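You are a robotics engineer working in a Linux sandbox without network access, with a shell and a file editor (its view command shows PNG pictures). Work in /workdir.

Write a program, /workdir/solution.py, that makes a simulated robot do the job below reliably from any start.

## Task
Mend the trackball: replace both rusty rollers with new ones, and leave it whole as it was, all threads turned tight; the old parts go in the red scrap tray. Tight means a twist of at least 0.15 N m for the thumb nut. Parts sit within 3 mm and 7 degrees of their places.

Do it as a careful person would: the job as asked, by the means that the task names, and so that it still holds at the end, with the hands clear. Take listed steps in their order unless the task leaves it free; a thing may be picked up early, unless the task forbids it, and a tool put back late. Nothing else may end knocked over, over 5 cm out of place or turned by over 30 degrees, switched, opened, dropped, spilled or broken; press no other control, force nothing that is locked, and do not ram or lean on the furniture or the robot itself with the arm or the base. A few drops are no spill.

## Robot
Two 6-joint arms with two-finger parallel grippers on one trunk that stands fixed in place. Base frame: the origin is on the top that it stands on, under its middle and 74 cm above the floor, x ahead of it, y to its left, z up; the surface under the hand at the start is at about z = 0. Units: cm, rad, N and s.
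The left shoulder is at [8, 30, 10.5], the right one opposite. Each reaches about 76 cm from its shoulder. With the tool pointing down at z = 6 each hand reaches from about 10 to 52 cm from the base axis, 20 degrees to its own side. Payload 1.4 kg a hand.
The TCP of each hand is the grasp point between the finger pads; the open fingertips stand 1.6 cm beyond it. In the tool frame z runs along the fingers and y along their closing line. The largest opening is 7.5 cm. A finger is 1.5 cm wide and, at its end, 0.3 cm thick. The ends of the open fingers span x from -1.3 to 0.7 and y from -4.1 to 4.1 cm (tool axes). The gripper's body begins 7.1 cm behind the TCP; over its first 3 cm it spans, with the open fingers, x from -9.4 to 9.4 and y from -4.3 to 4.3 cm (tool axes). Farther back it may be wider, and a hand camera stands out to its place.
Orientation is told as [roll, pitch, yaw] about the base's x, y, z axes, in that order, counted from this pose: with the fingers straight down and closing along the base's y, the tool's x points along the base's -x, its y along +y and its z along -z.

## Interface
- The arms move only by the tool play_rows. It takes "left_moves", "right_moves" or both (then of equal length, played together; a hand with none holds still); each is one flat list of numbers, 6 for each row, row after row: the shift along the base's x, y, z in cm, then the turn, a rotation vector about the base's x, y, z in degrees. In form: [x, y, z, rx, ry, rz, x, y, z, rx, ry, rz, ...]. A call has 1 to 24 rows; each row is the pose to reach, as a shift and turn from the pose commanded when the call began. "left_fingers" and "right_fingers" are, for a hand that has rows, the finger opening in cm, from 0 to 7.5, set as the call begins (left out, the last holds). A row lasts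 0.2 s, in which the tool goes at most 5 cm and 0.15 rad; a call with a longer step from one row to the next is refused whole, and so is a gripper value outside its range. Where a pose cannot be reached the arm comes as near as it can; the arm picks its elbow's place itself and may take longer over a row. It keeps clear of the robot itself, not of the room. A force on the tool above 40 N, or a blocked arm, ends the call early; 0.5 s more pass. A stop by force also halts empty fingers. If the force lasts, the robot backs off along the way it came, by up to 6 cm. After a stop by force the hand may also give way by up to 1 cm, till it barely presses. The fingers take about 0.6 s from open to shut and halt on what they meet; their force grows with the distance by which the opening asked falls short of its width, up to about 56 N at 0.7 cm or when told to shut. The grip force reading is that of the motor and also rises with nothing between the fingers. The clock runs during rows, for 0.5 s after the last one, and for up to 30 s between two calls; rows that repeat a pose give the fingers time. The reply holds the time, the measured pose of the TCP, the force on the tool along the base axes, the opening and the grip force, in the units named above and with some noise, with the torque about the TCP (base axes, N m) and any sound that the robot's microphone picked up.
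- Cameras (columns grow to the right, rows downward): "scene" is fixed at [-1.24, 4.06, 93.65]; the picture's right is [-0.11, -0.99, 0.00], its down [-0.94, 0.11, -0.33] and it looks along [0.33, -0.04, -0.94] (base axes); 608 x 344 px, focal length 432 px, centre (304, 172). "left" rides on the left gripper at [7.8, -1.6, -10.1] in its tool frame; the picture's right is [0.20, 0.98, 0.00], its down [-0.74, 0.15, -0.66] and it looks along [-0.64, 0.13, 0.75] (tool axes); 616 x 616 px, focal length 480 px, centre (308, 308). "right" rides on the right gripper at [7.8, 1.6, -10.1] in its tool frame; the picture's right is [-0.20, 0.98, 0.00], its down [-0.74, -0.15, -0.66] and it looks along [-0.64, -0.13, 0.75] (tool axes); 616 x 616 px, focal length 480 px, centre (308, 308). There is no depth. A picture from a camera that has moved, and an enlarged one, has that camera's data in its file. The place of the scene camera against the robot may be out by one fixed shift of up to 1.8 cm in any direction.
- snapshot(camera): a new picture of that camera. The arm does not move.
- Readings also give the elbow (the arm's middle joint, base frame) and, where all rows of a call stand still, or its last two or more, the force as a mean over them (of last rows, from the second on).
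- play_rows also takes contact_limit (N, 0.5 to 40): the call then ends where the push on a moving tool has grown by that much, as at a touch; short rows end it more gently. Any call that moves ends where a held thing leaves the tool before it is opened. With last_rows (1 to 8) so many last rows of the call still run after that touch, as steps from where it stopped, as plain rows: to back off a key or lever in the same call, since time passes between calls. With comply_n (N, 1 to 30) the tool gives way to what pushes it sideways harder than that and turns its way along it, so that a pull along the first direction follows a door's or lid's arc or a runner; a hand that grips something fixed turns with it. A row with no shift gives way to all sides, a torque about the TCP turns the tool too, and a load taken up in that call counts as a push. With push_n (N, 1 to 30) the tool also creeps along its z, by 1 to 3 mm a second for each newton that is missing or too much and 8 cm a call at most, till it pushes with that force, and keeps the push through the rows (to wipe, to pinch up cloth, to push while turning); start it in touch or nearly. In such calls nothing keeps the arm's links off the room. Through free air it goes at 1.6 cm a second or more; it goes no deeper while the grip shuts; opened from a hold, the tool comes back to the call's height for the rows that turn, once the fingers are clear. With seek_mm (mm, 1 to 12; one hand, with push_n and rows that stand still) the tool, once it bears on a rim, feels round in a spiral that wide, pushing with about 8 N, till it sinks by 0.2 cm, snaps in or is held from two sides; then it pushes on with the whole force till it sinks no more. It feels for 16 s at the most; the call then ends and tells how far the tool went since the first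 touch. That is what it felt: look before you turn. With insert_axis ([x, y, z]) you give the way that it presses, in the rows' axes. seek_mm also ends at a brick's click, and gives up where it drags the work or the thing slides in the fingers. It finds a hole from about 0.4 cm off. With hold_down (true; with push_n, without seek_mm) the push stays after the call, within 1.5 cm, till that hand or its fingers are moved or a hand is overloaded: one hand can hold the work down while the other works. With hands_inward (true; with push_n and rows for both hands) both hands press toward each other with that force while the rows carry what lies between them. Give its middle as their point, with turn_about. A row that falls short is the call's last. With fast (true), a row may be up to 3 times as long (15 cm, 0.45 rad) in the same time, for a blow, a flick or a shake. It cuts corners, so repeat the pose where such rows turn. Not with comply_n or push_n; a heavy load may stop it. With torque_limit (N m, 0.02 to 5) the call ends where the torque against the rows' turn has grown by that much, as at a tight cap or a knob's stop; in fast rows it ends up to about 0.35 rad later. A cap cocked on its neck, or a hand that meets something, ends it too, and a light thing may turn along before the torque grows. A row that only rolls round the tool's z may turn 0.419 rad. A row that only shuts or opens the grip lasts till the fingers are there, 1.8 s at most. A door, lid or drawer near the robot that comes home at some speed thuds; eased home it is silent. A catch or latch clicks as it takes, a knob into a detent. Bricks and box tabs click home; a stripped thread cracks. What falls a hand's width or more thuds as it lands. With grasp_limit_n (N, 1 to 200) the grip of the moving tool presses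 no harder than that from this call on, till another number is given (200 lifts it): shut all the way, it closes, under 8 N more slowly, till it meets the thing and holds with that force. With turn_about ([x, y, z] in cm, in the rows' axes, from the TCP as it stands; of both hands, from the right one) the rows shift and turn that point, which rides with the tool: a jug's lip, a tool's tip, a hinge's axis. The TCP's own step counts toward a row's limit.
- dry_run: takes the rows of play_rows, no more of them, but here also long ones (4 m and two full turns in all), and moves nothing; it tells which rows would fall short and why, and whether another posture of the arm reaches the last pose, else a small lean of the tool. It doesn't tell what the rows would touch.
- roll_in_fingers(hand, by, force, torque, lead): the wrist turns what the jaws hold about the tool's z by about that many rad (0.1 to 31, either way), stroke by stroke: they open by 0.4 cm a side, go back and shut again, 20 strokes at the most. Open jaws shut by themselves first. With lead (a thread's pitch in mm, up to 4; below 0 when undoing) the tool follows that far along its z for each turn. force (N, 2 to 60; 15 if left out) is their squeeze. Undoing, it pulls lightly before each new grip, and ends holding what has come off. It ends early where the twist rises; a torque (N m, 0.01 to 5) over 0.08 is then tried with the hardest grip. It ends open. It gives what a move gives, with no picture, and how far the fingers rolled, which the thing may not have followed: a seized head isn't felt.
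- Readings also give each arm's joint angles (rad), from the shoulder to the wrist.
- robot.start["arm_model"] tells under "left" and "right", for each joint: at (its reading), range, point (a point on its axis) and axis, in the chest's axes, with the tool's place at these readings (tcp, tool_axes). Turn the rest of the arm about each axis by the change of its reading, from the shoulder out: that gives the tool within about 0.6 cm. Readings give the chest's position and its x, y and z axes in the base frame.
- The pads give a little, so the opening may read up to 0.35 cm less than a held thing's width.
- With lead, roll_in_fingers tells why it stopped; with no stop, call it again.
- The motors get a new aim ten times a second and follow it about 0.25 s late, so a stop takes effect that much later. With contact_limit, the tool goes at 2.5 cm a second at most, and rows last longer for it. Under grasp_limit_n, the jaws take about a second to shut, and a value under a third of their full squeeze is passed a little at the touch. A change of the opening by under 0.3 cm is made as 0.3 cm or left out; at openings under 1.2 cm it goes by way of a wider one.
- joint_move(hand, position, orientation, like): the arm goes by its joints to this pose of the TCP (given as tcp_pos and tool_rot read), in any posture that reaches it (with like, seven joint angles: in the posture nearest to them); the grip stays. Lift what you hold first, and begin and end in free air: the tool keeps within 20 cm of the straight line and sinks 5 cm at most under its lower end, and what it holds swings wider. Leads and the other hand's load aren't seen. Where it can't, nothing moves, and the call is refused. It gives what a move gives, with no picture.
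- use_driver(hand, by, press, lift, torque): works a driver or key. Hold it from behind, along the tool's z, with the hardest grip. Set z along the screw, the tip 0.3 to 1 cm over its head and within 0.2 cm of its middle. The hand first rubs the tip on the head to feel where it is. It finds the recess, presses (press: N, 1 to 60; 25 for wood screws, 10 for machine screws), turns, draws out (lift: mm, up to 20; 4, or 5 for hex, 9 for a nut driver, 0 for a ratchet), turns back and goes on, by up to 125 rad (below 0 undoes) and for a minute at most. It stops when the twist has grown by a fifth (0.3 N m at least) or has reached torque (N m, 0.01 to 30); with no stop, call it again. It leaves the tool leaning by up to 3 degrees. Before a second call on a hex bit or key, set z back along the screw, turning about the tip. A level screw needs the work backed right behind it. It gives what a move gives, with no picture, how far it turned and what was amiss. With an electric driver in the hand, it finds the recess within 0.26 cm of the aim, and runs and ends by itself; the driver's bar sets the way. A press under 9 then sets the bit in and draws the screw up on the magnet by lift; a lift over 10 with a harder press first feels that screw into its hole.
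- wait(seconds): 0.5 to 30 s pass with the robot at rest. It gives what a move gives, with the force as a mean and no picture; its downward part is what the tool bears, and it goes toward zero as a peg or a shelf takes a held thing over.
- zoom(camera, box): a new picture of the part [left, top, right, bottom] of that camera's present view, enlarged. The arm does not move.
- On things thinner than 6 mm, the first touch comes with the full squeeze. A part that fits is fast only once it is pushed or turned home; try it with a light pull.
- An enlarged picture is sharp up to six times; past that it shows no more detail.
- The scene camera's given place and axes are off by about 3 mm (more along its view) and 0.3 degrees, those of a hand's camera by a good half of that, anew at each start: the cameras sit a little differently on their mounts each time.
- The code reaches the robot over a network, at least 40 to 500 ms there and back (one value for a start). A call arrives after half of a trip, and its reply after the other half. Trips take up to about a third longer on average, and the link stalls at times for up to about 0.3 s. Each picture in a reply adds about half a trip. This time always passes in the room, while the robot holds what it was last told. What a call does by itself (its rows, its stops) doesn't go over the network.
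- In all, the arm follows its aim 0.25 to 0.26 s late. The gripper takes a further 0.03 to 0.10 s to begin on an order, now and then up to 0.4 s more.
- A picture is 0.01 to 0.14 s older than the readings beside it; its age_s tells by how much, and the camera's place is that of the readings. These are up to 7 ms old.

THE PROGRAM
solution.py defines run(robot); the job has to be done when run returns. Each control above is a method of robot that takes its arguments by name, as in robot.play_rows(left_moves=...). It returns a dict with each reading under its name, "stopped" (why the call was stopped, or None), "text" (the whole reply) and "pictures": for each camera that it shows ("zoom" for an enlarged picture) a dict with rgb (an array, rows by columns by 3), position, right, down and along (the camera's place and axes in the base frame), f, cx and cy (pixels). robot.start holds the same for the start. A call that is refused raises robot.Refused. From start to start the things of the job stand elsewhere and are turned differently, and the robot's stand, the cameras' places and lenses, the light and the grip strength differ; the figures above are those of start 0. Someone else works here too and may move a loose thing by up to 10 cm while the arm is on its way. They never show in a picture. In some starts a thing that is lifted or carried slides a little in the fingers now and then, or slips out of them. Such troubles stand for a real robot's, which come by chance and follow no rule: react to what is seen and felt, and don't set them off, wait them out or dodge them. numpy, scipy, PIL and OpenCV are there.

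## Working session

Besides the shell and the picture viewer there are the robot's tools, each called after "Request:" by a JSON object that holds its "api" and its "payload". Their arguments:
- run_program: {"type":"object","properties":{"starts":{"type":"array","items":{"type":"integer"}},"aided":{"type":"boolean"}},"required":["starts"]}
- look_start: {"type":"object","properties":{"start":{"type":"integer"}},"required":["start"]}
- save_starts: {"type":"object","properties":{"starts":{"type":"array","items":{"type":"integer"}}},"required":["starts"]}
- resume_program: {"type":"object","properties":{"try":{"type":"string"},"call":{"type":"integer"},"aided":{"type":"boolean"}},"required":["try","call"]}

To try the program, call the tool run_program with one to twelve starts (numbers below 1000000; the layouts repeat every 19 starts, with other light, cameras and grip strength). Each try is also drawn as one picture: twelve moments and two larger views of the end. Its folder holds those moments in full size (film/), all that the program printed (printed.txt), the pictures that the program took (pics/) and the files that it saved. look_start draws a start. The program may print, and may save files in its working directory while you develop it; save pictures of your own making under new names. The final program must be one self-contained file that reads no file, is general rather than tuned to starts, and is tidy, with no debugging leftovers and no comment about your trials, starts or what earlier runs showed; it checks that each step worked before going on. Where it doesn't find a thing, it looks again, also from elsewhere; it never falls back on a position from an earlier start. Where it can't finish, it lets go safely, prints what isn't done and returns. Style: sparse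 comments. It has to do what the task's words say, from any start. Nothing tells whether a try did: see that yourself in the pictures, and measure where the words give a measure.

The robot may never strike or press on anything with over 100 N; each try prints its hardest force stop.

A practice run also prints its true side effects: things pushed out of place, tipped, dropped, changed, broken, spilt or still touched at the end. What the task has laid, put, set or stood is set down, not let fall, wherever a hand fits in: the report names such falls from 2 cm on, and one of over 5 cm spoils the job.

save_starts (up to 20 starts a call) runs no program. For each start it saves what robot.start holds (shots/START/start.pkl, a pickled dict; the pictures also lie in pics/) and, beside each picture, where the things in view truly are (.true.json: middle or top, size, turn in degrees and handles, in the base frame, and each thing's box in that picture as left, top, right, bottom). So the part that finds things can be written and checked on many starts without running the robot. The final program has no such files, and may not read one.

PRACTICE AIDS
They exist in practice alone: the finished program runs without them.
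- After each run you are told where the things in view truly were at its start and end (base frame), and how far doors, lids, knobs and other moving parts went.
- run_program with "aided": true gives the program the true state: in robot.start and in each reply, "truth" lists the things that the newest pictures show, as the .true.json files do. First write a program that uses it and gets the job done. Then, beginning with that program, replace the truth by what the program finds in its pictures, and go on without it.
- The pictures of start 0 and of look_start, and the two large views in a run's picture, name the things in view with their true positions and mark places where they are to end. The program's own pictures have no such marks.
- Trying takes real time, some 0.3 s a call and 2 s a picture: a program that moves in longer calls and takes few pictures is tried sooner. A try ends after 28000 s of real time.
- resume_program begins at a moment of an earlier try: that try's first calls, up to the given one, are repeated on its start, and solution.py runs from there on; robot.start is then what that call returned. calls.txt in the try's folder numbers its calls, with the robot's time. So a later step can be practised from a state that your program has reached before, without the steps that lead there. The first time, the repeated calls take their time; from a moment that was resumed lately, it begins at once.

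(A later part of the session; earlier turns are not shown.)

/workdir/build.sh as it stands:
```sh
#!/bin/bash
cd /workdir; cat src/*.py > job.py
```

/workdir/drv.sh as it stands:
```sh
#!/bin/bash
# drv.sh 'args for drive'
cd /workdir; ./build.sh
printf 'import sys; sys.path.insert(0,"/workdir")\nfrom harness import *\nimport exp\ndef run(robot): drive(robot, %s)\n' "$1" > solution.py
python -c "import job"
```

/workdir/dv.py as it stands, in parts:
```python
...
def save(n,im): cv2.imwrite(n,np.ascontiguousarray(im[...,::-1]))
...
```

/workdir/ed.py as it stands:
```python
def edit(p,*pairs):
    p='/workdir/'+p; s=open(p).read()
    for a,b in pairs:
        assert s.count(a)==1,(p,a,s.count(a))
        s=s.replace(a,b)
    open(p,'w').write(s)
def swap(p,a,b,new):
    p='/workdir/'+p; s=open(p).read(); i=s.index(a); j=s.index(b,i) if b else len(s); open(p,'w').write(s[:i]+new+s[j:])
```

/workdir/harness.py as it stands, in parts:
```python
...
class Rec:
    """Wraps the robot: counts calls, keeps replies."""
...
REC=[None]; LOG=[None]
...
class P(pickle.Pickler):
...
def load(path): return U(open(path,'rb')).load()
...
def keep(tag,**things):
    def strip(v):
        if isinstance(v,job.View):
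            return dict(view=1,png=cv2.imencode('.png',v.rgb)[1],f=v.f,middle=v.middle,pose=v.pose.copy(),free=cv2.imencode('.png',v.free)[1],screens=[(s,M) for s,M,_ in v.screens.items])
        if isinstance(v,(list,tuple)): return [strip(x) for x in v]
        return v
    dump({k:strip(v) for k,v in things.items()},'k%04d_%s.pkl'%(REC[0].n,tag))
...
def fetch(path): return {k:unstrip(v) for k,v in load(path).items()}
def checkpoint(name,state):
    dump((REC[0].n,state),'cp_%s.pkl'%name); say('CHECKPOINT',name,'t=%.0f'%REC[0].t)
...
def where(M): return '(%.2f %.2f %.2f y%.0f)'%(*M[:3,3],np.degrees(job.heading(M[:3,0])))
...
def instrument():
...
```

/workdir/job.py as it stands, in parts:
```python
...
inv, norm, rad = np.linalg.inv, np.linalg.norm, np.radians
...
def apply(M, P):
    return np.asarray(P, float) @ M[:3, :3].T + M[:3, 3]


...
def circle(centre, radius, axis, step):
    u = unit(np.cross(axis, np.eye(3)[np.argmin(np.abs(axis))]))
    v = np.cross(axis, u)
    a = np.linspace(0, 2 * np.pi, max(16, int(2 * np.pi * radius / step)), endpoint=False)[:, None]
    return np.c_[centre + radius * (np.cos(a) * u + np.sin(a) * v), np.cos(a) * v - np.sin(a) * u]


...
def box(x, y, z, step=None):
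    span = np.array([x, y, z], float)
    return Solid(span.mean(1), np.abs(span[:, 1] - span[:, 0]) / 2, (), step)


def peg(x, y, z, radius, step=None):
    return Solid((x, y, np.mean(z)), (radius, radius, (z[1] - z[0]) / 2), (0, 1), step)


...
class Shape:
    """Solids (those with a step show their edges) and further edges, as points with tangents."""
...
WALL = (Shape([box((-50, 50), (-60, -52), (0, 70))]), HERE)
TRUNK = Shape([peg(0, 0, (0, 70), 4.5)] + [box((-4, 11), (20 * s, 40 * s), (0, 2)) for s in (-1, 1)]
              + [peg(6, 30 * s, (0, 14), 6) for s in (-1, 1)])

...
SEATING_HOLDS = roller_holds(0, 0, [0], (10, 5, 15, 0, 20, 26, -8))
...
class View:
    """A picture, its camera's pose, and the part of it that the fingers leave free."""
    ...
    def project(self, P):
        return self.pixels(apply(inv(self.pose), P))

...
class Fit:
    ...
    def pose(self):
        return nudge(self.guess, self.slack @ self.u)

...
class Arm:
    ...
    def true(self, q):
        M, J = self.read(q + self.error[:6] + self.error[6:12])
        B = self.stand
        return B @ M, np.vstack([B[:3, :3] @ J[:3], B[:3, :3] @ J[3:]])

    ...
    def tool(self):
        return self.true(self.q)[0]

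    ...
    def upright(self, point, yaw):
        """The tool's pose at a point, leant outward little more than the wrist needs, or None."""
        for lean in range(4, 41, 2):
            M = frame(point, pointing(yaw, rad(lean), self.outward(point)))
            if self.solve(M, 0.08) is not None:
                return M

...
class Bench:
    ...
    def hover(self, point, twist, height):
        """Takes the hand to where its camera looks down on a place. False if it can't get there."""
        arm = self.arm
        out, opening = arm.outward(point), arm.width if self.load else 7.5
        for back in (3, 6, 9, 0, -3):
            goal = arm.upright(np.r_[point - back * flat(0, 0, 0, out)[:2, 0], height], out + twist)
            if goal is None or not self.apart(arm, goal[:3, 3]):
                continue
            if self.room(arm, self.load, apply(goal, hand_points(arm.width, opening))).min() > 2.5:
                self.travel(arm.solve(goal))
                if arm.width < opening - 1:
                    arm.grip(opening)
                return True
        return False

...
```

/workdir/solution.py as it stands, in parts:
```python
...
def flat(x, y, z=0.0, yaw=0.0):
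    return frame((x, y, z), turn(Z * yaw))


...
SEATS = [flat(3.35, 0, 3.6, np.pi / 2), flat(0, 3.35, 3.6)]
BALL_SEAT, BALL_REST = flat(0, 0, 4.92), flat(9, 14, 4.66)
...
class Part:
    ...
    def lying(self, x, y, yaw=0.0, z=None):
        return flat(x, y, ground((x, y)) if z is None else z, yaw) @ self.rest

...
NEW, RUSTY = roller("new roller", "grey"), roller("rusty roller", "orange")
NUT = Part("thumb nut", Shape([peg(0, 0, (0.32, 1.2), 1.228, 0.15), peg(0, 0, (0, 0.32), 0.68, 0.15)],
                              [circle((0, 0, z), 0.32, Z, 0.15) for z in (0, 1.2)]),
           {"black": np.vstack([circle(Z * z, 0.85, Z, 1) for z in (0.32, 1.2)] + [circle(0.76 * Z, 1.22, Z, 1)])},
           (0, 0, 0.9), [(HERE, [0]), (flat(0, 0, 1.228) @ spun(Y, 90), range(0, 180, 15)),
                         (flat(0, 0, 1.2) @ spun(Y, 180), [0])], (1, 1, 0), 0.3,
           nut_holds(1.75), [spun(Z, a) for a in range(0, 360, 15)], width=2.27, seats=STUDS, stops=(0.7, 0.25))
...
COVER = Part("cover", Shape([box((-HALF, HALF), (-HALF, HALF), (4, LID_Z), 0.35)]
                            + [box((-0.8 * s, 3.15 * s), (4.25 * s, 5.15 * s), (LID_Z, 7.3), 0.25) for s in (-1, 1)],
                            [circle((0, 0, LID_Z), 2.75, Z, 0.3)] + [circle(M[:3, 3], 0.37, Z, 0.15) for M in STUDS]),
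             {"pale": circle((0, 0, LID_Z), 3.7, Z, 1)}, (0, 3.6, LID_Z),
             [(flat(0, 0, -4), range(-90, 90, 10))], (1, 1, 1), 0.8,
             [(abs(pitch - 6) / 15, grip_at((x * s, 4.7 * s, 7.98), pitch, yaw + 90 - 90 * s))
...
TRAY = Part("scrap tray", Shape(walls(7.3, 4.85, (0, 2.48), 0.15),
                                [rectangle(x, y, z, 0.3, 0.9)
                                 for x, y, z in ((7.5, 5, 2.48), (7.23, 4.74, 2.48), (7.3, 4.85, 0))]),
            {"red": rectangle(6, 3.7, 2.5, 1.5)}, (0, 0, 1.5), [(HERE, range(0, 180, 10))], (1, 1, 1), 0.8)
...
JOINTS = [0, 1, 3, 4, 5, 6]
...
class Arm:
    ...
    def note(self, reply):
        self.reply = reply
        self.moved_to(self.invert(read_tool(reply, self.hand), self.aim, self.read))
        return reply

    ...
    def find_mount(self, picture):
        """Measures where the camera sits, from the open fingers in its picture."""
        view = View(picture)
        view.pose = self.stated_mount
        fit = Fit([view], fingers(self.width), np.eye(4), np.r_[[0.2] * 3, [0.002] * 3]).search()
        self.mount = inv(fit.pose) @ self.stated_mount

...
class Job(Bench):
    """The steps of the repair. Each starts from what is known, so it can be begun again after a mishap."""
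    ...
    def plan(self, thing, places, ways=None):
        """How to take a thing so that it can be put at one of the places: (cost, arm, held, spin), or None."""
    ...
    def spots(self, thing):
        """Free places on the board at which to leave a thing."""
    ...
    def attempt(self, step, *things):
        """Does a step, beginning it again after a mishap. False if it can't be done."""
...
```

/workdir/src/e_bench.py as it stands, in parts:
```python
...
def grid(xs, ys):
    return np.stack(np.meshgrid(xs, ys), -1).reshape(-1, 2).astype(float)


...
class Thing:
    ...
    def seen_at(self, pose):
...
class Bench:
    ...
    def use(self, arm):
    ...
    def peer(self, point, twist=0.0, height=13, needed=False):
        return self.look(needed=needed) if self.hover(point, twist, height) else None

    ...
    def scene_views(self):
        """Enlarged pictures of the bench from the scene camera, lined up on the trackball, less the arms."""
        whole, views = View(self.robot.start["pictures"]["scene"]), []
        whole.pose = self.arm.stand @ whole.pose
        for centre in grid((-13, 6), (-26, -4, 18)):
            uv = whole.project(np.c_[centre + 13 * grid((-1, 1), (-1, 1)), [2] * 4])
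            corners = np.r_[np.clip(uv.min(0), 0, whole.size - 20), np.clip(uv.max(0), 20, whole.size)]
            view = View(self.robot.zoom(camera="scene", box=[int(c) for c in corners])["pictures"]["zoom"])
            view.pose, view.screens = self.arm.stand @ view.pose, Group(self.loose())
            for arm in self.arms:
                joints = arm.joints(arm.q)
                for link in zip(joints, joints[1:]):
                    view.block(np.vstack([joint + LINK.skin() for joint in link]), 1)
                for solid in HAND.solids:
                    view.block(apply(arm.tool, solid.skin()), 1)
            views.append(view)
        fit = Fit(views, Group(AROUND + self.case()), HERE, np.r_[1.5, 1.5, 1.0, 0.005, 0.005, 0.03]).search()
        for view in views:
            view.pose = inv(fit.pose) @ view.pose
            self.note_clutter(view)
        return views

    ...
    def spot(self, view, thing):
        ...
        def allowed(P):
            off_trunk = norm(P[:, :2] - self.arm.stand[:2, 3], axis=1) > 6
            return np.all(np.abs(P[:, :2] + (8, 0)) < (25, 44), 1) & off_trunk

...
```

View /workdir/v/m.png

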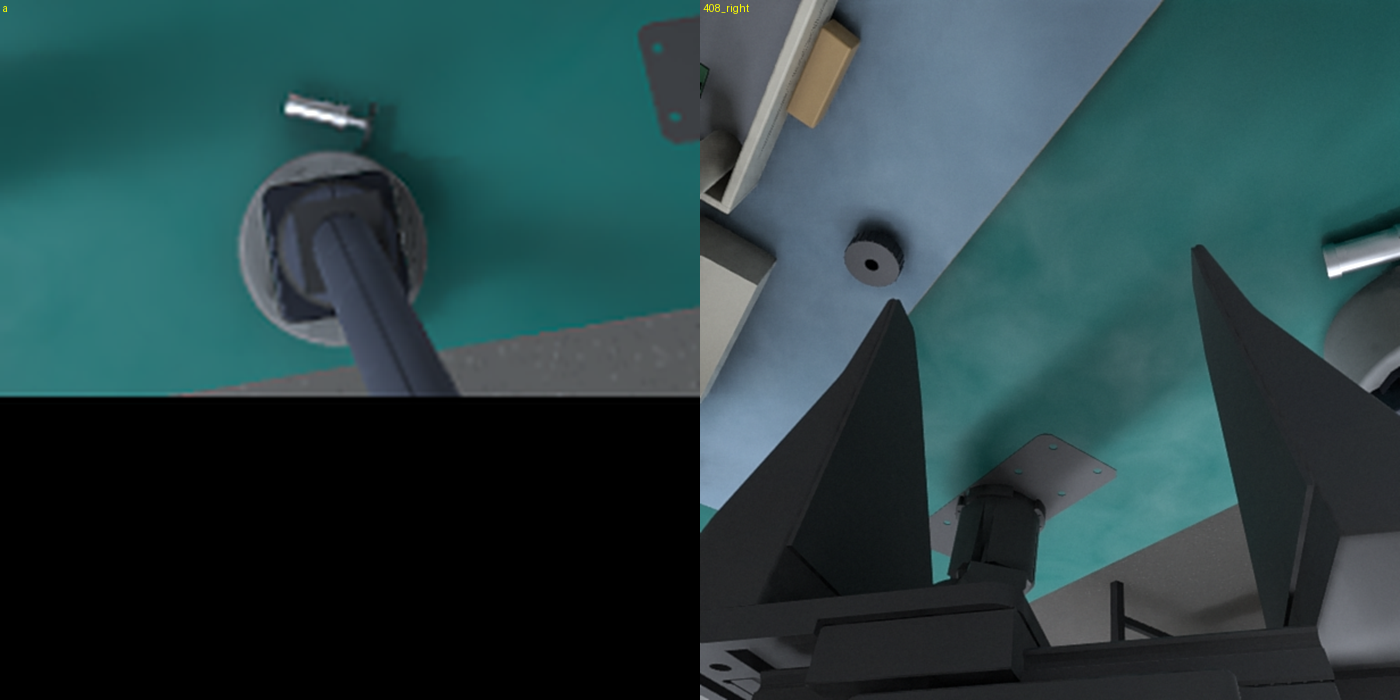

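```bash
cd /workdir && cat > t29.py <<'EOF'
import json, cv2, numpy as np, glob, sys
from job import *
from PIL import Image
def view(p):
    d=json.load(open(p[:-4]+'.json')); d['rgb']=np.array(Image.open(p).convert('RGB')); return View(d)
best=[]
for p in glob.glob('runs/04[5-7]_start*/pics/*_right.json')+glob.glob('runs/04[5-7]_start*/pics/*_left.json'):
    d=json.load(open(p)); R=np.c_[d['right'],d['down'],d['along']]; q=(np.array([0,0,6])-d['position'])@R
    if q[2]>1:
        uv=q[:2]/q[2]*d['f']+308
        if 60<uv[0]<556 and 40<uv[1]<330: best.append((q[2],p,uv))
best.sort(key=lambda b:b[0]); print(len(best),best[:6])
ims=[]
for p in [b[1][:-5]+'.png' for b in best[:3]]+['runs/047_start200/pics/400_right.png']:
    v=view(p); im=v.rgb.copy()
    for z,r in ((0,5),(3,5),(6,4.5),(10,2),(15,2)):
        for u in v.project(circle(np.array([0,0,z]),r,Z,0.5)[:,:3]): cv2.circle(im,tuple(int(x) for x in u),1,(255,255,0),-1)
    ims.append(im)
Image.fromarray(np.hstack(ims)).save('v/m.png')
EOF
python t29.py
```

```text
0 []
```

View /workdir/v/m.png

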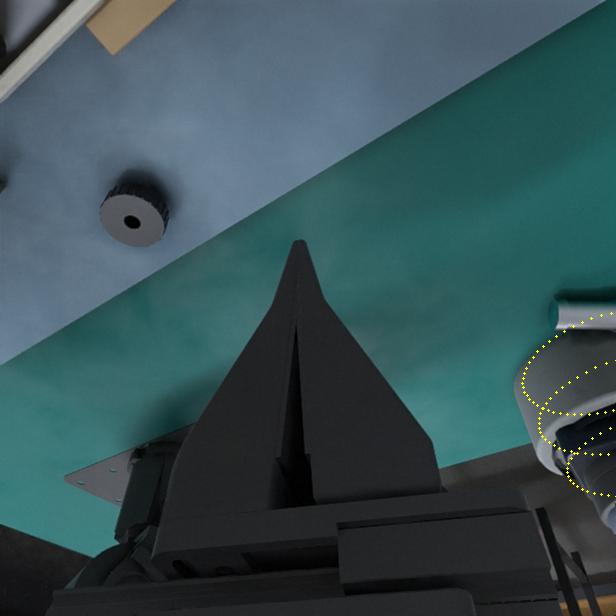

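Request:
{"api": "save_starts", "payload": {"starts": [200]}}

```text
shots/200: start.pkl, pics/000_scene.true.json, pics/000_right.true.json, pics/000_left.true.json
```

```bash
cd /workdir && sed -n 135,200p harness.py; cat exp.py | head -60; grep -n "^41[0-2] \|^40[0-9] " runs/047_start200/calls.txt
```

```text
    def _(f,j,*r):
        n=len(REC[0].log); o=f(j,*r); say('   twist_home',o,[l[3][j.arm.hand+'_ft_torque'][2] for l in REC[0].log[n:]],tool(j.arm.tool),ft(j.arm)); return o
    @hook(J,'recover')
    def _(f,j,**k):
        say('RECOVER',k); f(j,**k)
    def pr(*a): say('MISHAP',*a); print('#%d'%REC[0].n,*a)
    job.print=pr
def drive(robot,resume=None,until=None,after=None):
    instrument(); t0=time.time()
    if isinstance(resume,list):
        def when(p):
            d,c=p.split('/'); return [float(l.split('t=')[1]) for l in open('/workdir/runs/%s/trace.txt'%d) if 'CHECKPOINT '+c[3:-4]+' ' in l][0]
        resume=min(resume,key=lambda p:abs(when(p)-robot.start['time'])); print(resume)
    if resume: k0,j=restore('/workdir/runs/'+resume,robot)
    else: REC[0]=Rec(robot); j=job.Job(REC[0]); k0=0
    try:
        for k,(name,step,*things) in enumerate(j.steps()):
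            if k<k0: continue
            checkpoint('%02d'%k,(k,j))
            if k==until: break
            say('STEP',k,name)
            if not j.attempt(step,*things): print('GAVE UP',name); say('GAVE UP'); break
        else: checkpoint('%02d'%(k+1),(k+1,j))
        if after: after(j)
        elif until is None: j.attempt(j.stand_clear)
    except Exception:
        import traceback; print(traceback.format_exc()[-300:]); say(traceback.format_exc())
    print('end step',k,'calls',REC[0].n,'sim %.0f wall %.0f cpu %.0f'%(REC[0].t,time.time()-t0,time.process_time()))
    pickle.dump(REC[0].log,open('log.pkl','wb'))
from harness import *
from job import *
def survey(j):
    say('FOUND',[(t.part.name,apply(inv(j.arm.stand),t.pose[:3,3])) for t in j.new+[j.tray]])
    for t in j.new+[j.tray]:
        j.attempt(lambda:(j.hunt(t),j.inspect(t)))
    print([np.round(apply(inv(j.arms[0].stand),t.pose[:3,3]),1).tolist() for t in j.new+[j.tray]])

def dropper(plans):
    """plans: part name -> fraction of the way at which it is let fall (once)."""
    orig=Arm.follow; trav=Job.travel; st={'on':None}
    def travel(j,*r):
        if j.load and j.load.part.name in plans and not st.get('done'):
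            st['on']=plans[j.load.part.name]
        try: trav(j,*r)
        finally: st['on']=None
    def follow(a,path,learn=True,**o):
        if st['on'] is None: return orig(a,path,learn,**o)
        P=np.array([a.true(q)[0][:3,3] for q in path]); s=np.r_[0,np.cumsum(norm(np.diff(P[:,:2],axis=0),axis=1))]
        if s[-1]<5: return orig(a,path,learn,**o)
        k=int(np.searchsorted(s,st['on']*s[-1])); st['on']=None; st['done']=True
        orig(a,path[:k],False); w=a.width
        say('DROP at',tool(a.tool))
        a.send([a.aim+(path[k]-path[k-1])*0.5*(i+1) for i in range(3)],w+0.7)
        a.send([a.aim]*4,0)
        return False
    Arm.follow=follow; Job.travel=travel
def droptest(robot,cases):
    def when(p):
        d,c=p.split('/'); return [float(l.split('t=')[1]) for l in open('/workdir/runs/%s/trace.txt'%d) if 'CHECKPOINT '+c[3:-4]+' ' in l][0]
    p=min(cases,key=lambda p:abs(when(p)-robot.start['time']))
    dropper(cases[p][0]); drive(robot,resume=p,until=cases[p][1])
def overtwist(j):
    nut=j.nuts[1]; held,low,high=j.reach_nut(nut,0.2); j.wind_back(nut,held,high); j.arm.grip(0); out=[]
    for yaw in np.arange(high-0.08,high-2,-0.08):
        j.wind(nut,held,yaw); out.append(j.arm.reply[j.arm.hand+'_ft_torque'][2])
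    print(out,j.arm.reply['text'][-200:]); j.arm.grip(0); j.arm.grip(3.7); j.draw_back(); j.rest()
def nutdrop(robot):
    rng=np.random.default_rng(int(abs(robot.start['left_tcp_pos'][0]*1e3+robot.start['right_tcp_pos'][2]*1e5)))
    f=rng.uniform(0.15,0.9); dropper({'thumb nut':f})
    def after(j):
        r=robot.snapshot(camera=j.arm.hand); r2=robot.snapshot(camera='scene')
        print('f %.2f'%f,{(tuple(t['centre']),t['tilt']) for t in r['truth']+r2['truth'] if t['name']=='thumb nut'},where(j.nuts[1].pose),j.nuts[1].lost)
    drive(robot,until=7,after=after)
def nutdrop_full(robot):
    rng=np.random.default_rng(int(abs(robot.start['left_tcp_pos'][0]*1e3+robot.start['right_tcp_pos'][2]*1e5)))
    f=rng.uniform(0.15,0.9); dropper({'thumb nut':f})
    drive(robot)
400:400 658.7 s snapshot
401:401 664.7 s play_rows
402:402 664.9 s snapshot
403:403 671.4 s play_rows
404:404 671.5 s snapshot
405:405 675.7 s play_rows
406:406 677.3 s play_rows
407:407 677.4 s snapshot
408:408 683.8 s play_rows
409:409 683.9 s snapshot
410:410 692.5 s play_rows
411:411 692.6 s snapshot
412:412 700.3 s play_rows
```

```bash
cd /workdir && cat > e1.py <<'EOF'
from ed import edit
edit('src/e_bench.py',
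("for centre in grid((-13, 6), (-26, -4, 18)):","for centre in grid((-26, -4, 18), (6, -13, -32))[:, ::-1]:"),
("np.abs(P[:, :2] + (8, 0)) < (25, 44)","np.abs(P[:, :2] + (12, 0)) < (29, 44)"))
EOF
python e1.py && cat >> exp.py <<'EOF'
def rebuild(robot,start,xy):
    """a Job at a later moment of a try that has no checkpoints"""
    instrument(); rec=REC[0]=Rec(robot); rec.start=pickle.load(open('/workdir/shots/%d/start.pkl'%start,'rb'))
    j=Job(rec); r=robot.play_rows(right_moves=[0,0,2,0,0,0,0,0,4,0,0,0],contact_limit=0.5); print('stopped',r['stopped'])
    for a in j.arms:
        a.find_mount(rec.start['pictures'][a.hand]); a.aim=np.array(r[a.hand+'_joint angles'])[JOINTS]; a.q=a.aim.copy(); a.note(r); a.aim=a.q.copy(); a.base=flat(-xy[0],-xy[1])
    return j
def state200(robot):
    j=rebuild(robot,200,(36.3,7.6)); W=lambda x,y:(x-36.3,y-7.6)
    j.cover.seen_at(COVER.lying(*W(34.2,23.6))); j.ball.seen_at(BALL_REST); j.tray.seen_at(TRAY.lying(*W(44.8,-15.4),np.pi/2))
    j.nuts[0].seen_at(NUT.lying(*W(24.3,13.5))); j.nuts[1].seen_at(flat(*W(32.8,-1.2),1.4)@NUT.lies[1][0])
    j.rusty[0].seen_at(RUSTY.lying(*W(45.4,-18.7),0,1.7)); j.rusty[1].seen_at(RUSTY.lying(*W(45.4,-13.2),0,1.7))
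    j.new[0].seen_at(SEATS[0]); j.new[1].pose=NEW.lying(*W(22.5,6.1))
    j.arm=j.arms[1]; j.arms[0].parked=j.arms[0].parked; j.use(j.arms[0]); j.use(j.arms[1])
    return j
def trunk(robot):
    j=state200(robot); checkpoint('13',(13,j))
    for p,tw,h in (((-24,-16),0,14),((-22,-8),0.8,10),((-22,-8),1.5,16),((-26,-14),0.6,18)):
        v=j.peer(np.array(p,float),tw,h)
        if v: keep('trunk',view=v,stand=j.arm.stand,items=[])
    j.attempt(j.inspect,j.new[1]); print(where(j.new[1].pose), j.plan(j.new[1],j.spots(j.new[1])))
EOF
./build.sh; printf 'import sys; sys.path.insert(0,"/workdir")\nfrom harness import *\nimport exp\ndef run(robot): exp.trunk(robot)\n' > solution.py; python -c "import solution"
```

```text
(no output)
```

Request:
{"api": "resume_program", "payload": {"try": "047_start200", "call": 411}}

```text
start 200: the program ran to its end; ended at 1357 s after 216 calls; force stops 0; side effects: none; picture: runs/049_start200/film.png
truly, at the start (base frame, cm): new roller middle [22.5, 6.1, 2.3], turned -23.0 degrees; new roller middle [16.0, -12.2, 1.1], turned -127.0 degrees; ball middle [36.3, 7.6, 4.9], turned -90.0 degrees; trackball cover middle [36.3, 7.6, 5.7], turned -90.0 degrees; thumb nut middle [31.3, 12.6, 6.9], turned -90.0 degrees; thumb nut middle [41.3, 2.6, 6.9], turned -90.0 degrees; red scrap tray top [44.8, -15.4, 1.8], turned 90.0 degrees; scrap tray middle [44.8, -15.4, 2.7], turned -90.0 degrees; trackball base middle [36.3, 7.6, 4.2], turned -90.0 degrees; trackball project board middle [36.3, 7.6, 1.6], turned -90.0 degrees; monitor plug middle [35.1, 55.3, 0.6], turned -90.0 degrees; trackball leaflet middle [61.3, 7.6, 13.3], turned -90.0 degrees; monitor plug middle [35.1, 59.5, 0.6], turned -90.0 degrees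; patch lead middle [25.5, 57.5, 0.3]; phono plug middle [34.8, 62.3, 0.6], turned -90.0 degrees; phono plug middle [34.8, 66.5, 0.6], turned -90.0 degrees
truly, at the end (base frame, cm): new roller middle [7.1, -1.4, 1.1], turned -113.0 degrees; new roller middle [39.6, 6.9, 3.6], turned -90.0 degrees; ball middle [45.3, 21.6, 4.7], turned -60.0 degrees; trackball cover middle [34.2, 23.6, 3.1], turned -90.0 degrees; thumb nut middle [24.3, 13.5, 2.0], turned 144.0 degrees; thumb nut middle [32.8, -1.2, 2.5], turned -96.0 degrees; rusty roller middle [44.7, -18.7, 2.9], turned -179.0 degrees; rusty roller middle [44.7, -13.2, 2.8], turned -177.0 degrees; red scrap tray top [44.8, -15.4, 1.8], turned 90.0 degrees; scrap tray middle [44.8, -15.4, 2.7], turned -90.0 degrees; patch lead middle [25.5, 57.5, 0.3]; trackball base middle [36.3, 7.6, 4.2], turned -90.0 degrees; trackball project board middle [36.3, 7.6, 1.6], turned -90.0 degrees; phono plug middle [34.8, 62.3, 0.6], turned -90.0 degrees; trackball leaflet middle [61.3, 7.6, 13.3], turned -90.0 degrees; patch lead middle [25.5, 64.4, 0.3]
stopped stopped in row 1 (right hand): the force on the tool changed by as much as was asked; the commanded pose now lies on the row's line, as far along as the tool got
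#34 Mishap: a new roller is not where it was
#56 Mishap: a new roller is not where it was
#78 Mishap: a new roller is not where it was
#117 Mishap: a new roller is not where it was
#150 Mishap: a new roller is not where it was
#191 Mishap: a new roller is not where it was
(9.13 -20.70 2.70 y3) (np.float64(2.503710426818224), <job.Arm object at 0x7f2563e2aad0>, array([[-0.98,  0.  , -0.17, -0.25],
       [ 0.  ,  1.  ,  0.  ,  0.  ],
       [ 0.17,  0.  , -0.98,  0.88],
       [ 0.  ,  0.  ,  0.  ,  1.  ]]), array([[1., 0., 0., 0.],
       [0., 1., 0., 0.],
       [0., 0., 1., 0.],
       [0., 0., 0., 1.]]))
```

```bash
cd /workdir && cat solution.py | head -5 && ls runs | tail -4 && sed -n 1,70p runs/049_start200/trace.txt | cut -c1-200; ls runs/049_start200 | head -60 | tr '\n' ' '; cat show.py
```

```text
import sys; sys.path.insert(0,"/workdir")
from harness import *
import exp
def run(robot): exp.trunk(robot)
047_start208
047_start209
047_start210
049_start200
#1   travel left (-2.44 1.85 15.88 y-37 l6) 699.3s
#2   peer ((0, 0), 0, 16) case 0.74/1037[-0.10 -0.09 0.04 1.0 -0.1 -0.8] ar 0.65/152[0.00 0.00 -0.02 -0.0 -0.0 0.0]
#3   travel left (-2.32 1.71 14.09 y9 l4) 3.9s
#4   peer ((0, 0), 0.8, 14) case 0.73/1013[0.03 0.01 0.03 -0.0 -0.2 0.0] ar 0.58/63[-0.00 0.00 -0.00 -0.0 -0.0 -0.0]
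#5   travel left (-2.37 1.71 14.04 y-82 l4) 4.3s
#6   peer ((0, 0), -0.8, 14) case 0.66/1037[0.14 0.13 -0.02 0.2 -0.1 0.4] ar 0.66/233[0.00 0.00 -0.00 -0.0 -0.0 0.0]
#7   travel left (-11.37 32.21 15.10 y-1 l1) 4.7s
#8   travel right (-2.11 -2.57 15.42 y52 l18) 3.9s
#9   peer ((0, 0), 0, 16) case 0.68/971[-0.21 0.04 -0.03 0.4 0.3 2.0] ar 0.71/279[-0.01 -0.01 -0.01 0.0 -0.1 0.0]
#10   travel right (-1.89 -2.20 13.73 y97 l12) 3.8s
#11   peer ((0, 0), 0.8, 14) case 0.70/997[0.06 0.02 -0.09 0.0 0.3 -0.2] ar 0.71/467[0.01 -0.02 -0.01 0.1 0.0 -0.0]
#12   travel right (-1.96 -2.31 13.63 y7 l12) 4.6s
#13   peer ((0, 0), -0.8, 14) case 0.68/1038[-0.06 0.12 -0.01 0.1 -0.0 0.3] ar 0.65/85[-0.00 0.01 -0.00 -0.0 0.0 0.0]
#13 CHECKPOINT 13 t=724
#14   travel right (-24.68 -18.89 13.96 y75 l4) 4.6s
#15   peer (array([-24., -16.]), 0, 14) case 0.72/65[-0.19 0.24 -0.04 -0.0 0.2 0.0] ar 0.71/297[-0.16 0.08 0.01 0.1 0.1 -0.3]
#16   travel right (-22.18 -8.06 9.49 y120 l3) 3.4s
#17   peer (array([-22.,  -8.]), 0.8, 10) case - ar 0.74/40[-0.04 -0.02 -0.03 -0.1 0.1 -0.0]
#17   peer (array([-22.,  -8.]), 1.5, 16) None
#17   peer (array([-26., -14.]), 0.6, 18) None
#18   travel right (-15.02 -4.02 12.81 y65 l4) 4.5s
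#19   peer (array([-13.8,  -1.5]), 0) case 0.69/575[-0.05 0.04 -0.03 -0.1 -0.0 0.2] ar 0.71/130[-0.01 0.00 -0.00 -0.0 -0.0 -0.0]
#19   spot new roller None 3.3s
#20   travel right (-15.05 -4.14 12.80 y139 l3) 7.2s
#21   peer (array([-13.8,  -1.5]), 1.3) case 0.67/100[-0.02 0.01 0.02 0.0 0.0 -0.0] ar 0.68/58[0.00 0.03 -0.04 -0.0 0.0 -0.0]
#21   spot new roller None 2.7s
#22   travel right (-15.15 -4.12 12.78 y-9 l4) 8.4s
#23   peer (array([-13.8,  -1.5]), -1.3) case 0.71/695[0.02 -0.00 -0.02 -0.0 -0.1 0.1] ar 0.63/281[-0.01 -0.03 -0.04 0.1 -0.1 0.1]
#23   spot new roller ('0.50/0.58', '(4.79 -2.40 2.87 y0)') 2.6s
#24   travel right (-11.42 -40.25 14.82 y2 l2) 7.6s
#33   scene shift [0.98 0.43 -0.21 0.0 -0.1 0.3] origin in base [36.29  7.9  -0.1 ] by scene [35.14  7.23  0.04] 5.0s
#33   spot new roller ('0.53/0.72', '(0.24 -7.22 2.52 y1)') 2.4s
#33   spot new roller ('0.60/0.75', '(2.98 -4.77 2.86 y-90)') 2.6s
#33   spot new roller None 1.9s
#33   spot new roller None 2.2s
#33   spot new roller None 2.7s
#33   spot new roller None 2.7s
#33   spot new roller ('0.56/1.00', '(-28.68 -8.41 1.17 y64)') 1.3s
#34   locate new roller None None (-28.68 -8.41 1.17 y64)  case - ar 0.64/83[0.35 0.03 0.28 0.1 -0.8 0.0]
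#34 MISHAP Mishap: a new roller is not where it was
#34 RECOVER {'keep': True}
#35   peer (array([-28.68,  -8.41]), 0) None
#35   peer (array([-28.68,  -8.41]), 1.3) None
#35   peer (array([-28.68,  -8.41]), -1.3) None
#44   scene shift [1.12 0.44 -0.16 0.1 0.0 0.1] origin in base [36.26  7.94 -0.13] by scene [35.14  7.23  0.03] 5.4s
#44   spot new roller ('0.50/0.64', '(0.27 -7.17 2.48 y3)') 2.4s
#44   spot new roller None 2.9s
#44   spot new roller None 2.8s
#44   spot new roller ('0.52/0.70', '(0.31 -7.28 2.38 y-1)') 2.4s
#44   spot new roller None 2.7s
#44   spot new roller None 2.7s
#44   spot new roller ('0.62/1.00', '(-28.95 -8.30 0.95 y67)') 1.6s
#44   spot new roller ('0.57/1.00', '(-28.65 -8.42 1.08 y66)') 1.4s
#44   spot new roller None 1.5s
#45   travel left (-2.27 1.78 12.95 y-37 l4) 31.5s
#46   peer (array([0., 0.]), 0) case 0.73/1042[0.08 0.13 0.03 0.0 -0.1 0.2] ar 0.64/96[0.00 0.00 -0.01 -0.0 0.0 -0.0]
#46   spot new roller None 2.6s
#47   travel left (-11.59 32.23 15.16 y-1 l1) 7.1s
#48   travel right (2.83 -28.83 12.62 y15 l3) 2.9s
#49   peer (array([  6., -28.]), 0) case - ar 0.71/71[0.05 -0.07 0.18 0.0 -0.3 -0.2]
#49   spot new roller None 2.1s
#50   travel right (-11.11 -40.43 14.89 y2 l2) 5.6s
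#51   travel left (-6.87 13.21 12.88 y-21 l4) 3.2s
#52   peer (array([-4., 12.]), 0) case 0.74/259[0.11 0.06 0.15 -0.1 -0.3 0.1] ar 0.74/111[0.01 0.01 0.02 -0.0 0.1 -0.0]
#52   spot new roller None 2.7s
#53   travel left (7.27 -2.29 13.02 y-33 l12) 7.2s
#54   peer (array([10., -4.]), 0) case 0.71/269[0.05 0.04 0.04 0.0 -0.1 0.0] ar 0.62/40[-0.05 0.03 0.07 -0.1 -0.2 0.0]
#54   spot new roller None 2.4s
#55   travel left (-11.34 32.66 15.11 y-1 l1) 6.7s
#56   locate new roller None None (-28.65 -8.42 1.08 y66)  case - ar 0.58/83[0.11 0.05 0.12 0.1 -0.4 0.1]
calls.txt cp_13.pkl film film.png k0002_peer.pkl k0004_peer.pkl k0006_peer.pkl k0009_peer.pkl k0011_peer.pkl k0013_peer.pkl k0015_peer.pkl k0015_trunk.pkl k0017_peer.pkl k0017_trunk.pkl k0019_peer.pkl k0019_spot001.pkl k0021_peer.pkl k0021_spot002.pkl k0023_peer.pkl k0023_spot003.pkl k0033_spot004.pkl k0033_spot005.pkl k0033_spot006.pkl k0033_spot007.pkl k0033_spot008.pkl k0033_spot009.pkl k0033_spot010.pkl k0034_locate.pkl k0044_spot011.pkl k0044_spot012.pkl k0044_spot013.pkl k0044_spot014.pkl k0044_spot015.pkl k0044_spot016.pkl k0044_spot017.pkl k0044_spot018.pkl k0044_spot019.pkl k0046_peer.pkl k0046_spot020.pkl k0049_peer.pkl k0049_spot021.pkl k0052_peer.pkl k0052_spot022.pkl k0054_peer.pkl k0054_spot023.pkl k0056_locate.pkl k0066_spot024.pkl k0066_spot025.pkl k0066_spot026.pkl k0066_spot027.pkl k0066_spot028.pkl k0066_spot029.pkl k0066_spot030.pkl k0066_spot031.pkl k0066_spot032.pkl k0068_peer.pkl k0068_spot033.pkl k0071_peer.pkl k0071_spot034.pkl k0074_peer.pkl from harness import *
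import glob
# show.py run n1 n2 ... [w=..] [crop=l,t,r,b]
run=glob.glob('/workdir/runs/'+sys.argv[1]+'*')[0]; o=dict(a.split('=') for a in sys.argv[2:] if '=' in a); ims=[]
for n in [a for a in sys.argv[2:] if '=' not in a]:
  for f in sorted(glob.glob(run+'/k%04d_*.pkl'%int(n)))[:1]:
    d=fetch(f); v=d['view']; items=[tuple(i) for i in d['items']]
    v.screens=job.Group([])
    if 'raw' in o: items=[]
    elif len(items)>1: items=[items[0],(job.Group(items[1:]),job.HERE)]
    im=dv.overlay(v,items,2,tuple(map(int,o['crop'].split(','))) if 'crop' in o else (0,0,616,480),rad=float(o.get('rad',1.2)))
    ims.append(dv.label(cv2.resize(im,None,fx=int(o.get('w',500))/im.shape[1],fy=int(o.get('w',500))/im.shape[1],interpolation=cv2.INTER_AREA),os.path.basename(f)[1:-4]))
dv.save('/workdir/v/a.png',dv.tile(ims,min(len(ims),int(o.get('c',3)))))
```

```bash
cd /workdir && cp runs/047_start200/solution.py solution.py && cat > t29.py <<'EOF'
from harness import *
from job import *
from PIL import Image
ims=[]
for f in ('k0015_trunk','k0017_trunk'):
    d=fetch('runs/049_start200/%s.pkl'%f); v=d['view']; im=v.rgb.copy()
    for z,r in ((0,5),(4.5,5),(9,3.5),(14,2),(20,2)):
        for u in v.project(apply(d['stand'],circle(np.array([0,0,z]),r,Z,0.5)[:,:3])): cv2.circle(im,tuple(int(x) for x in u),1,(255,255,0),-1)
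    ims.append(im)
Image.fromarray(np.hstack(ims)).save('v/m.png')
EOF
python t29.py; ls runs/049_start200/k0033* runs/049_start200/pics | grep -v json | head -40 | tr '\n' ' '
```

```text
runs/049_start200/k0033_spot004.pkl runs/049_start200/k0033_spot005.pkl runs/049_start200/k0033_spot006.pkl runs/049_start200/k0033_spot007.pkl runs/049_start200/k0033_spot008.pkl runs/049_start200/k0033_spot009.pkl runs/049_start200/k0033_spot010.pkl  runs/049_start200/pics: 457_left.png 460_left.png 462_left.png 464_left.png 467_right.png 469_right.png 471_right.png 474_right.png 476_right.png 478_right.png 480_right.png 482_right.png 484_zoom.png 485_zoom.png 486_zoom.png 487_zoom.png 488_zoom.png 489_zoom.png 490_zoom.png 491_zoom.png 492_zoom.png 493_right.png 496_zoom.png 497_zoom.png 498_zoom.png 499_zoom.png 500_zoom.png 501_zoom.png 502_zoom.png 503_zoom.png 504_zoom.png 
```

View /workdir/v/m.png

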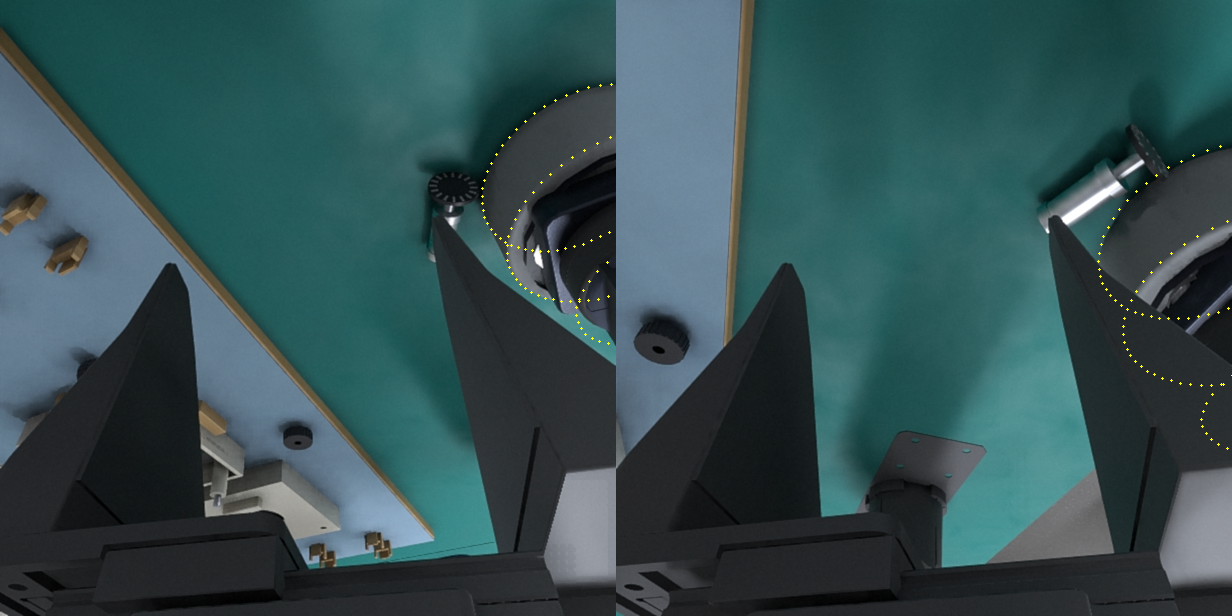

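```bash
cd /workdir && cat > e1.py <<'EOF'
from ed import edit
edit('src/b_models.py',
("""TRUNK = Shape([peg(0, 0, (0, 70), 4.5)] + [box((-4, 11), (20 * s, 40 * s), (0, 2)) for s in (-1, 1)]
              + [peg(6, 30 * s, (0, 14), 6) for s in (-1, 1)])""",
"""TRUNK = Shape([peg(0, 0, (0, top), radius) for top, radius in ((4.5, 5), (11, 4.5), (70, 3.5))]
              + [box((-4, 11), (20 * s, 40 * s), (0, 2)) for s in (-1, 1)]
              + [peg(6, 30 * s, (0, 14), 6) for s in (-1, 1)])"""))
edit('src/e_bench.py',
("""        for back in (3, 6, 9, 0, -3):
            goal = arm.upright(np.r_[point - back * flat(0, 0, 0, out)[:2, 0], height], out + twist)
""",
"""        for offset in grid((-3, -6, -9, 0, 3), (0, 5, -5)):
            goal = arm.upright(apply(flat(*point, 0, out), (*offset, height)), out + twist)
"""))
EOF
python e1.py && ./build.sh && sed -n 420,428p runs/049_start200/calls.txt && cat > t28.py <<'EOF'
from harness import *
from job import *
n,(k,j)=load('runs/049_start200/cp_13.pkl')
B=j.arms[1].stand; t=j.new[1]
t.seen_at(NEW.lying(-28.9,-8.3,rad(67)))
t0=time.time()
for places,ways in (([(0,SEATS[1])],j.ways(SEATING_HOLDS)),(j.spots(t),None)):
    p=j.plan(t,places,ways); print(p and (p[0],p[1].hand,tool(t.pose@p[3]@inv(p[2]))),time.time()-t0)
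arm=j.arm=j.arms[1]; j.travel=lambda q:print('  goal',tool(arm.true(q)[0])); arm.grip=lambda *a:0
for h,tw in ((10,0),(10,1),(10,-1),(14,0)): print(h,tw,j.hover(t.pose[:2,3],tw,h),time.time()-t0)
EOF
python t28.py
```

```text
420 716.1 s play_rows
421 716.3 s snapshot
422 719.9 s play_rows
423 720.0 s snapshot
424 724.5 s play_rows
425 724.6 s snapshot
426 729.1 s play_rows
427 729.3 s snapshot
428 732.5 s play_rows
(np.float64(4.6620749535824), 'right', '(-28.86 -8.65 1.82 y66 l12)') 0.3804304599761963
(np.float64(4.053518207204291), 'right', '(-28.86 -8.65 1.82 y66 l12)') 1.0665161609649658
  goal (-24.01 -11.48 10.00 y88 l4)
10 0 True 1.1116642951965332
  goal (-24.24 -17.48 10.00 y145 l4)
10 1 True 1.1660573482513428
  goal (-24.13 -14.48 10.00 y31 l4)
10 -1 True 1.2177352905273438
  goal (-24.01 -11.48 14.00 y88 l4)
14 0 True 1.2637803554534912
```

```bash
cd /workdir && ./drv.sh "resume='049_start200/cp_13.pkl'" && cat solution.py
```

```text
import sys; sys.path.insert(0,"/workdir")
from harness import *
import exp
def run(robot): drive(robot, resume='049_start200/cp_13.pkl')
```

Request:
{"api": "resume_program", "payload": {"try": "049_start200", "call": 425}}

```text
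start 200: the program ran to its end; ended at 3365 s after 1129 calls; force stops 0; side effects: none; picture: runs/050_start200/film.png
truly, at the start (base frame, cm): new roller middle [22.5, 6.1, 2.3], turned -23.0 degrees; new roller middle [16.0, -12.2, 1.1], turned -127.0 degrees; ball middle [36.3, 7.6, 4.9], turned -90.0 degrees; trackball cover middle [36.3, 7.6, 5.7], turned -90.0 degrees; thumb nut middle [31.3, 12.6, 6.9], turned -90.0 degrees; thumb nut middle [41.3, 2.6, 6.9], turned -90.0 degrees; red scrap tray top [44.8, -15.4, 1.8], turned 90.0 degrees; scrap tray middle [44.8, -15.4, 2.7], turned -90.0 degrees; trackball base middle [36.3, 7.6, 4.2], turned -90.0 degrees; trackball project board middle [36.3, 7.6, 1.6], turned -90.0 degrees; monitor plug middle [35.1, 55.3, 0.6], turned -90.0 degrees; trackball leaflet middle [61.3, 7.6, 13.3], turned -90.0 degrees; monitor plug middle [35.1, 59.5, 0.6], turned -90.0 degrees; patch lead middle [25.5, 57.5, 0.3]; phono plug middle [34.8, 62.3, 0.6], turned -90.0 degrees; phono plug middle [34.8, 66.5, 0.6], turned -90.0 degrees
truly, at the end (base frame, cm): new roller middle [7.1, -1.4, 1.1], turned -113.0 degrees; ball middle [36.3, 7.6, 4.9], turned -82.0 degrees; trackball cover middle [36.3, 7.6, 5.7], turned -90.0 degrees; thumb nut middle [31.4, 12.6, 6.9], turned 66.0 degrees; thumb nut middle [41.3, 2.5, 6.9], turned -14.0 degrees; rusty roller middle [44.7, -18.7, 2.9], turned -179.0 degrees; red scrap tray top [44.8, -15.4, 1.8], turned 90.0 degrees; patch lead middle [25.5, 57.5, 0.3]; phono plug middle [34.8, 62.3, 0.6], turned -90.0 degrees; patch lead middle [25.5, 64.4, 0.3]; scrap tray middle [44.8, -15.4, 2.7], turned -90.0 degrees; phono plug middle [34.8, 66.5, 0.6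], turned -90.0 degrees; trackball base middle [36.3, 7.6, 4.2], turned -91.0 degrees; trackball project board middle [36.3, 7.6, 1.6], turned -90.0 degrees
#33 Mishap: a new roller is not where it was
#44 Mishap: a new roller is not where it was
#53 Mishap: a new roller is not where it was
#74 Mishap: a new roller is not where it was
#121 Mishap: a new roller is not where it was
#551 Mishap: a rusty roller is not where it was
#589 Mishap: a rusty roller is not where it was
#696 Mishap: a rusty roller is not where it was
#814 Mishap: a rusty roller is not to be found
#932 Mishap: a rusty roller is not to be found
#1029 Mishap: a rusty roller is not where it was
#1132 Mishap: the arm was stopped on its way
#1138 Mishap: the arm was stopped on its way
GAVE UP checking the scrap tray
end step 19 calls 1141 sim 3365 wall 3014 cpu 641
```

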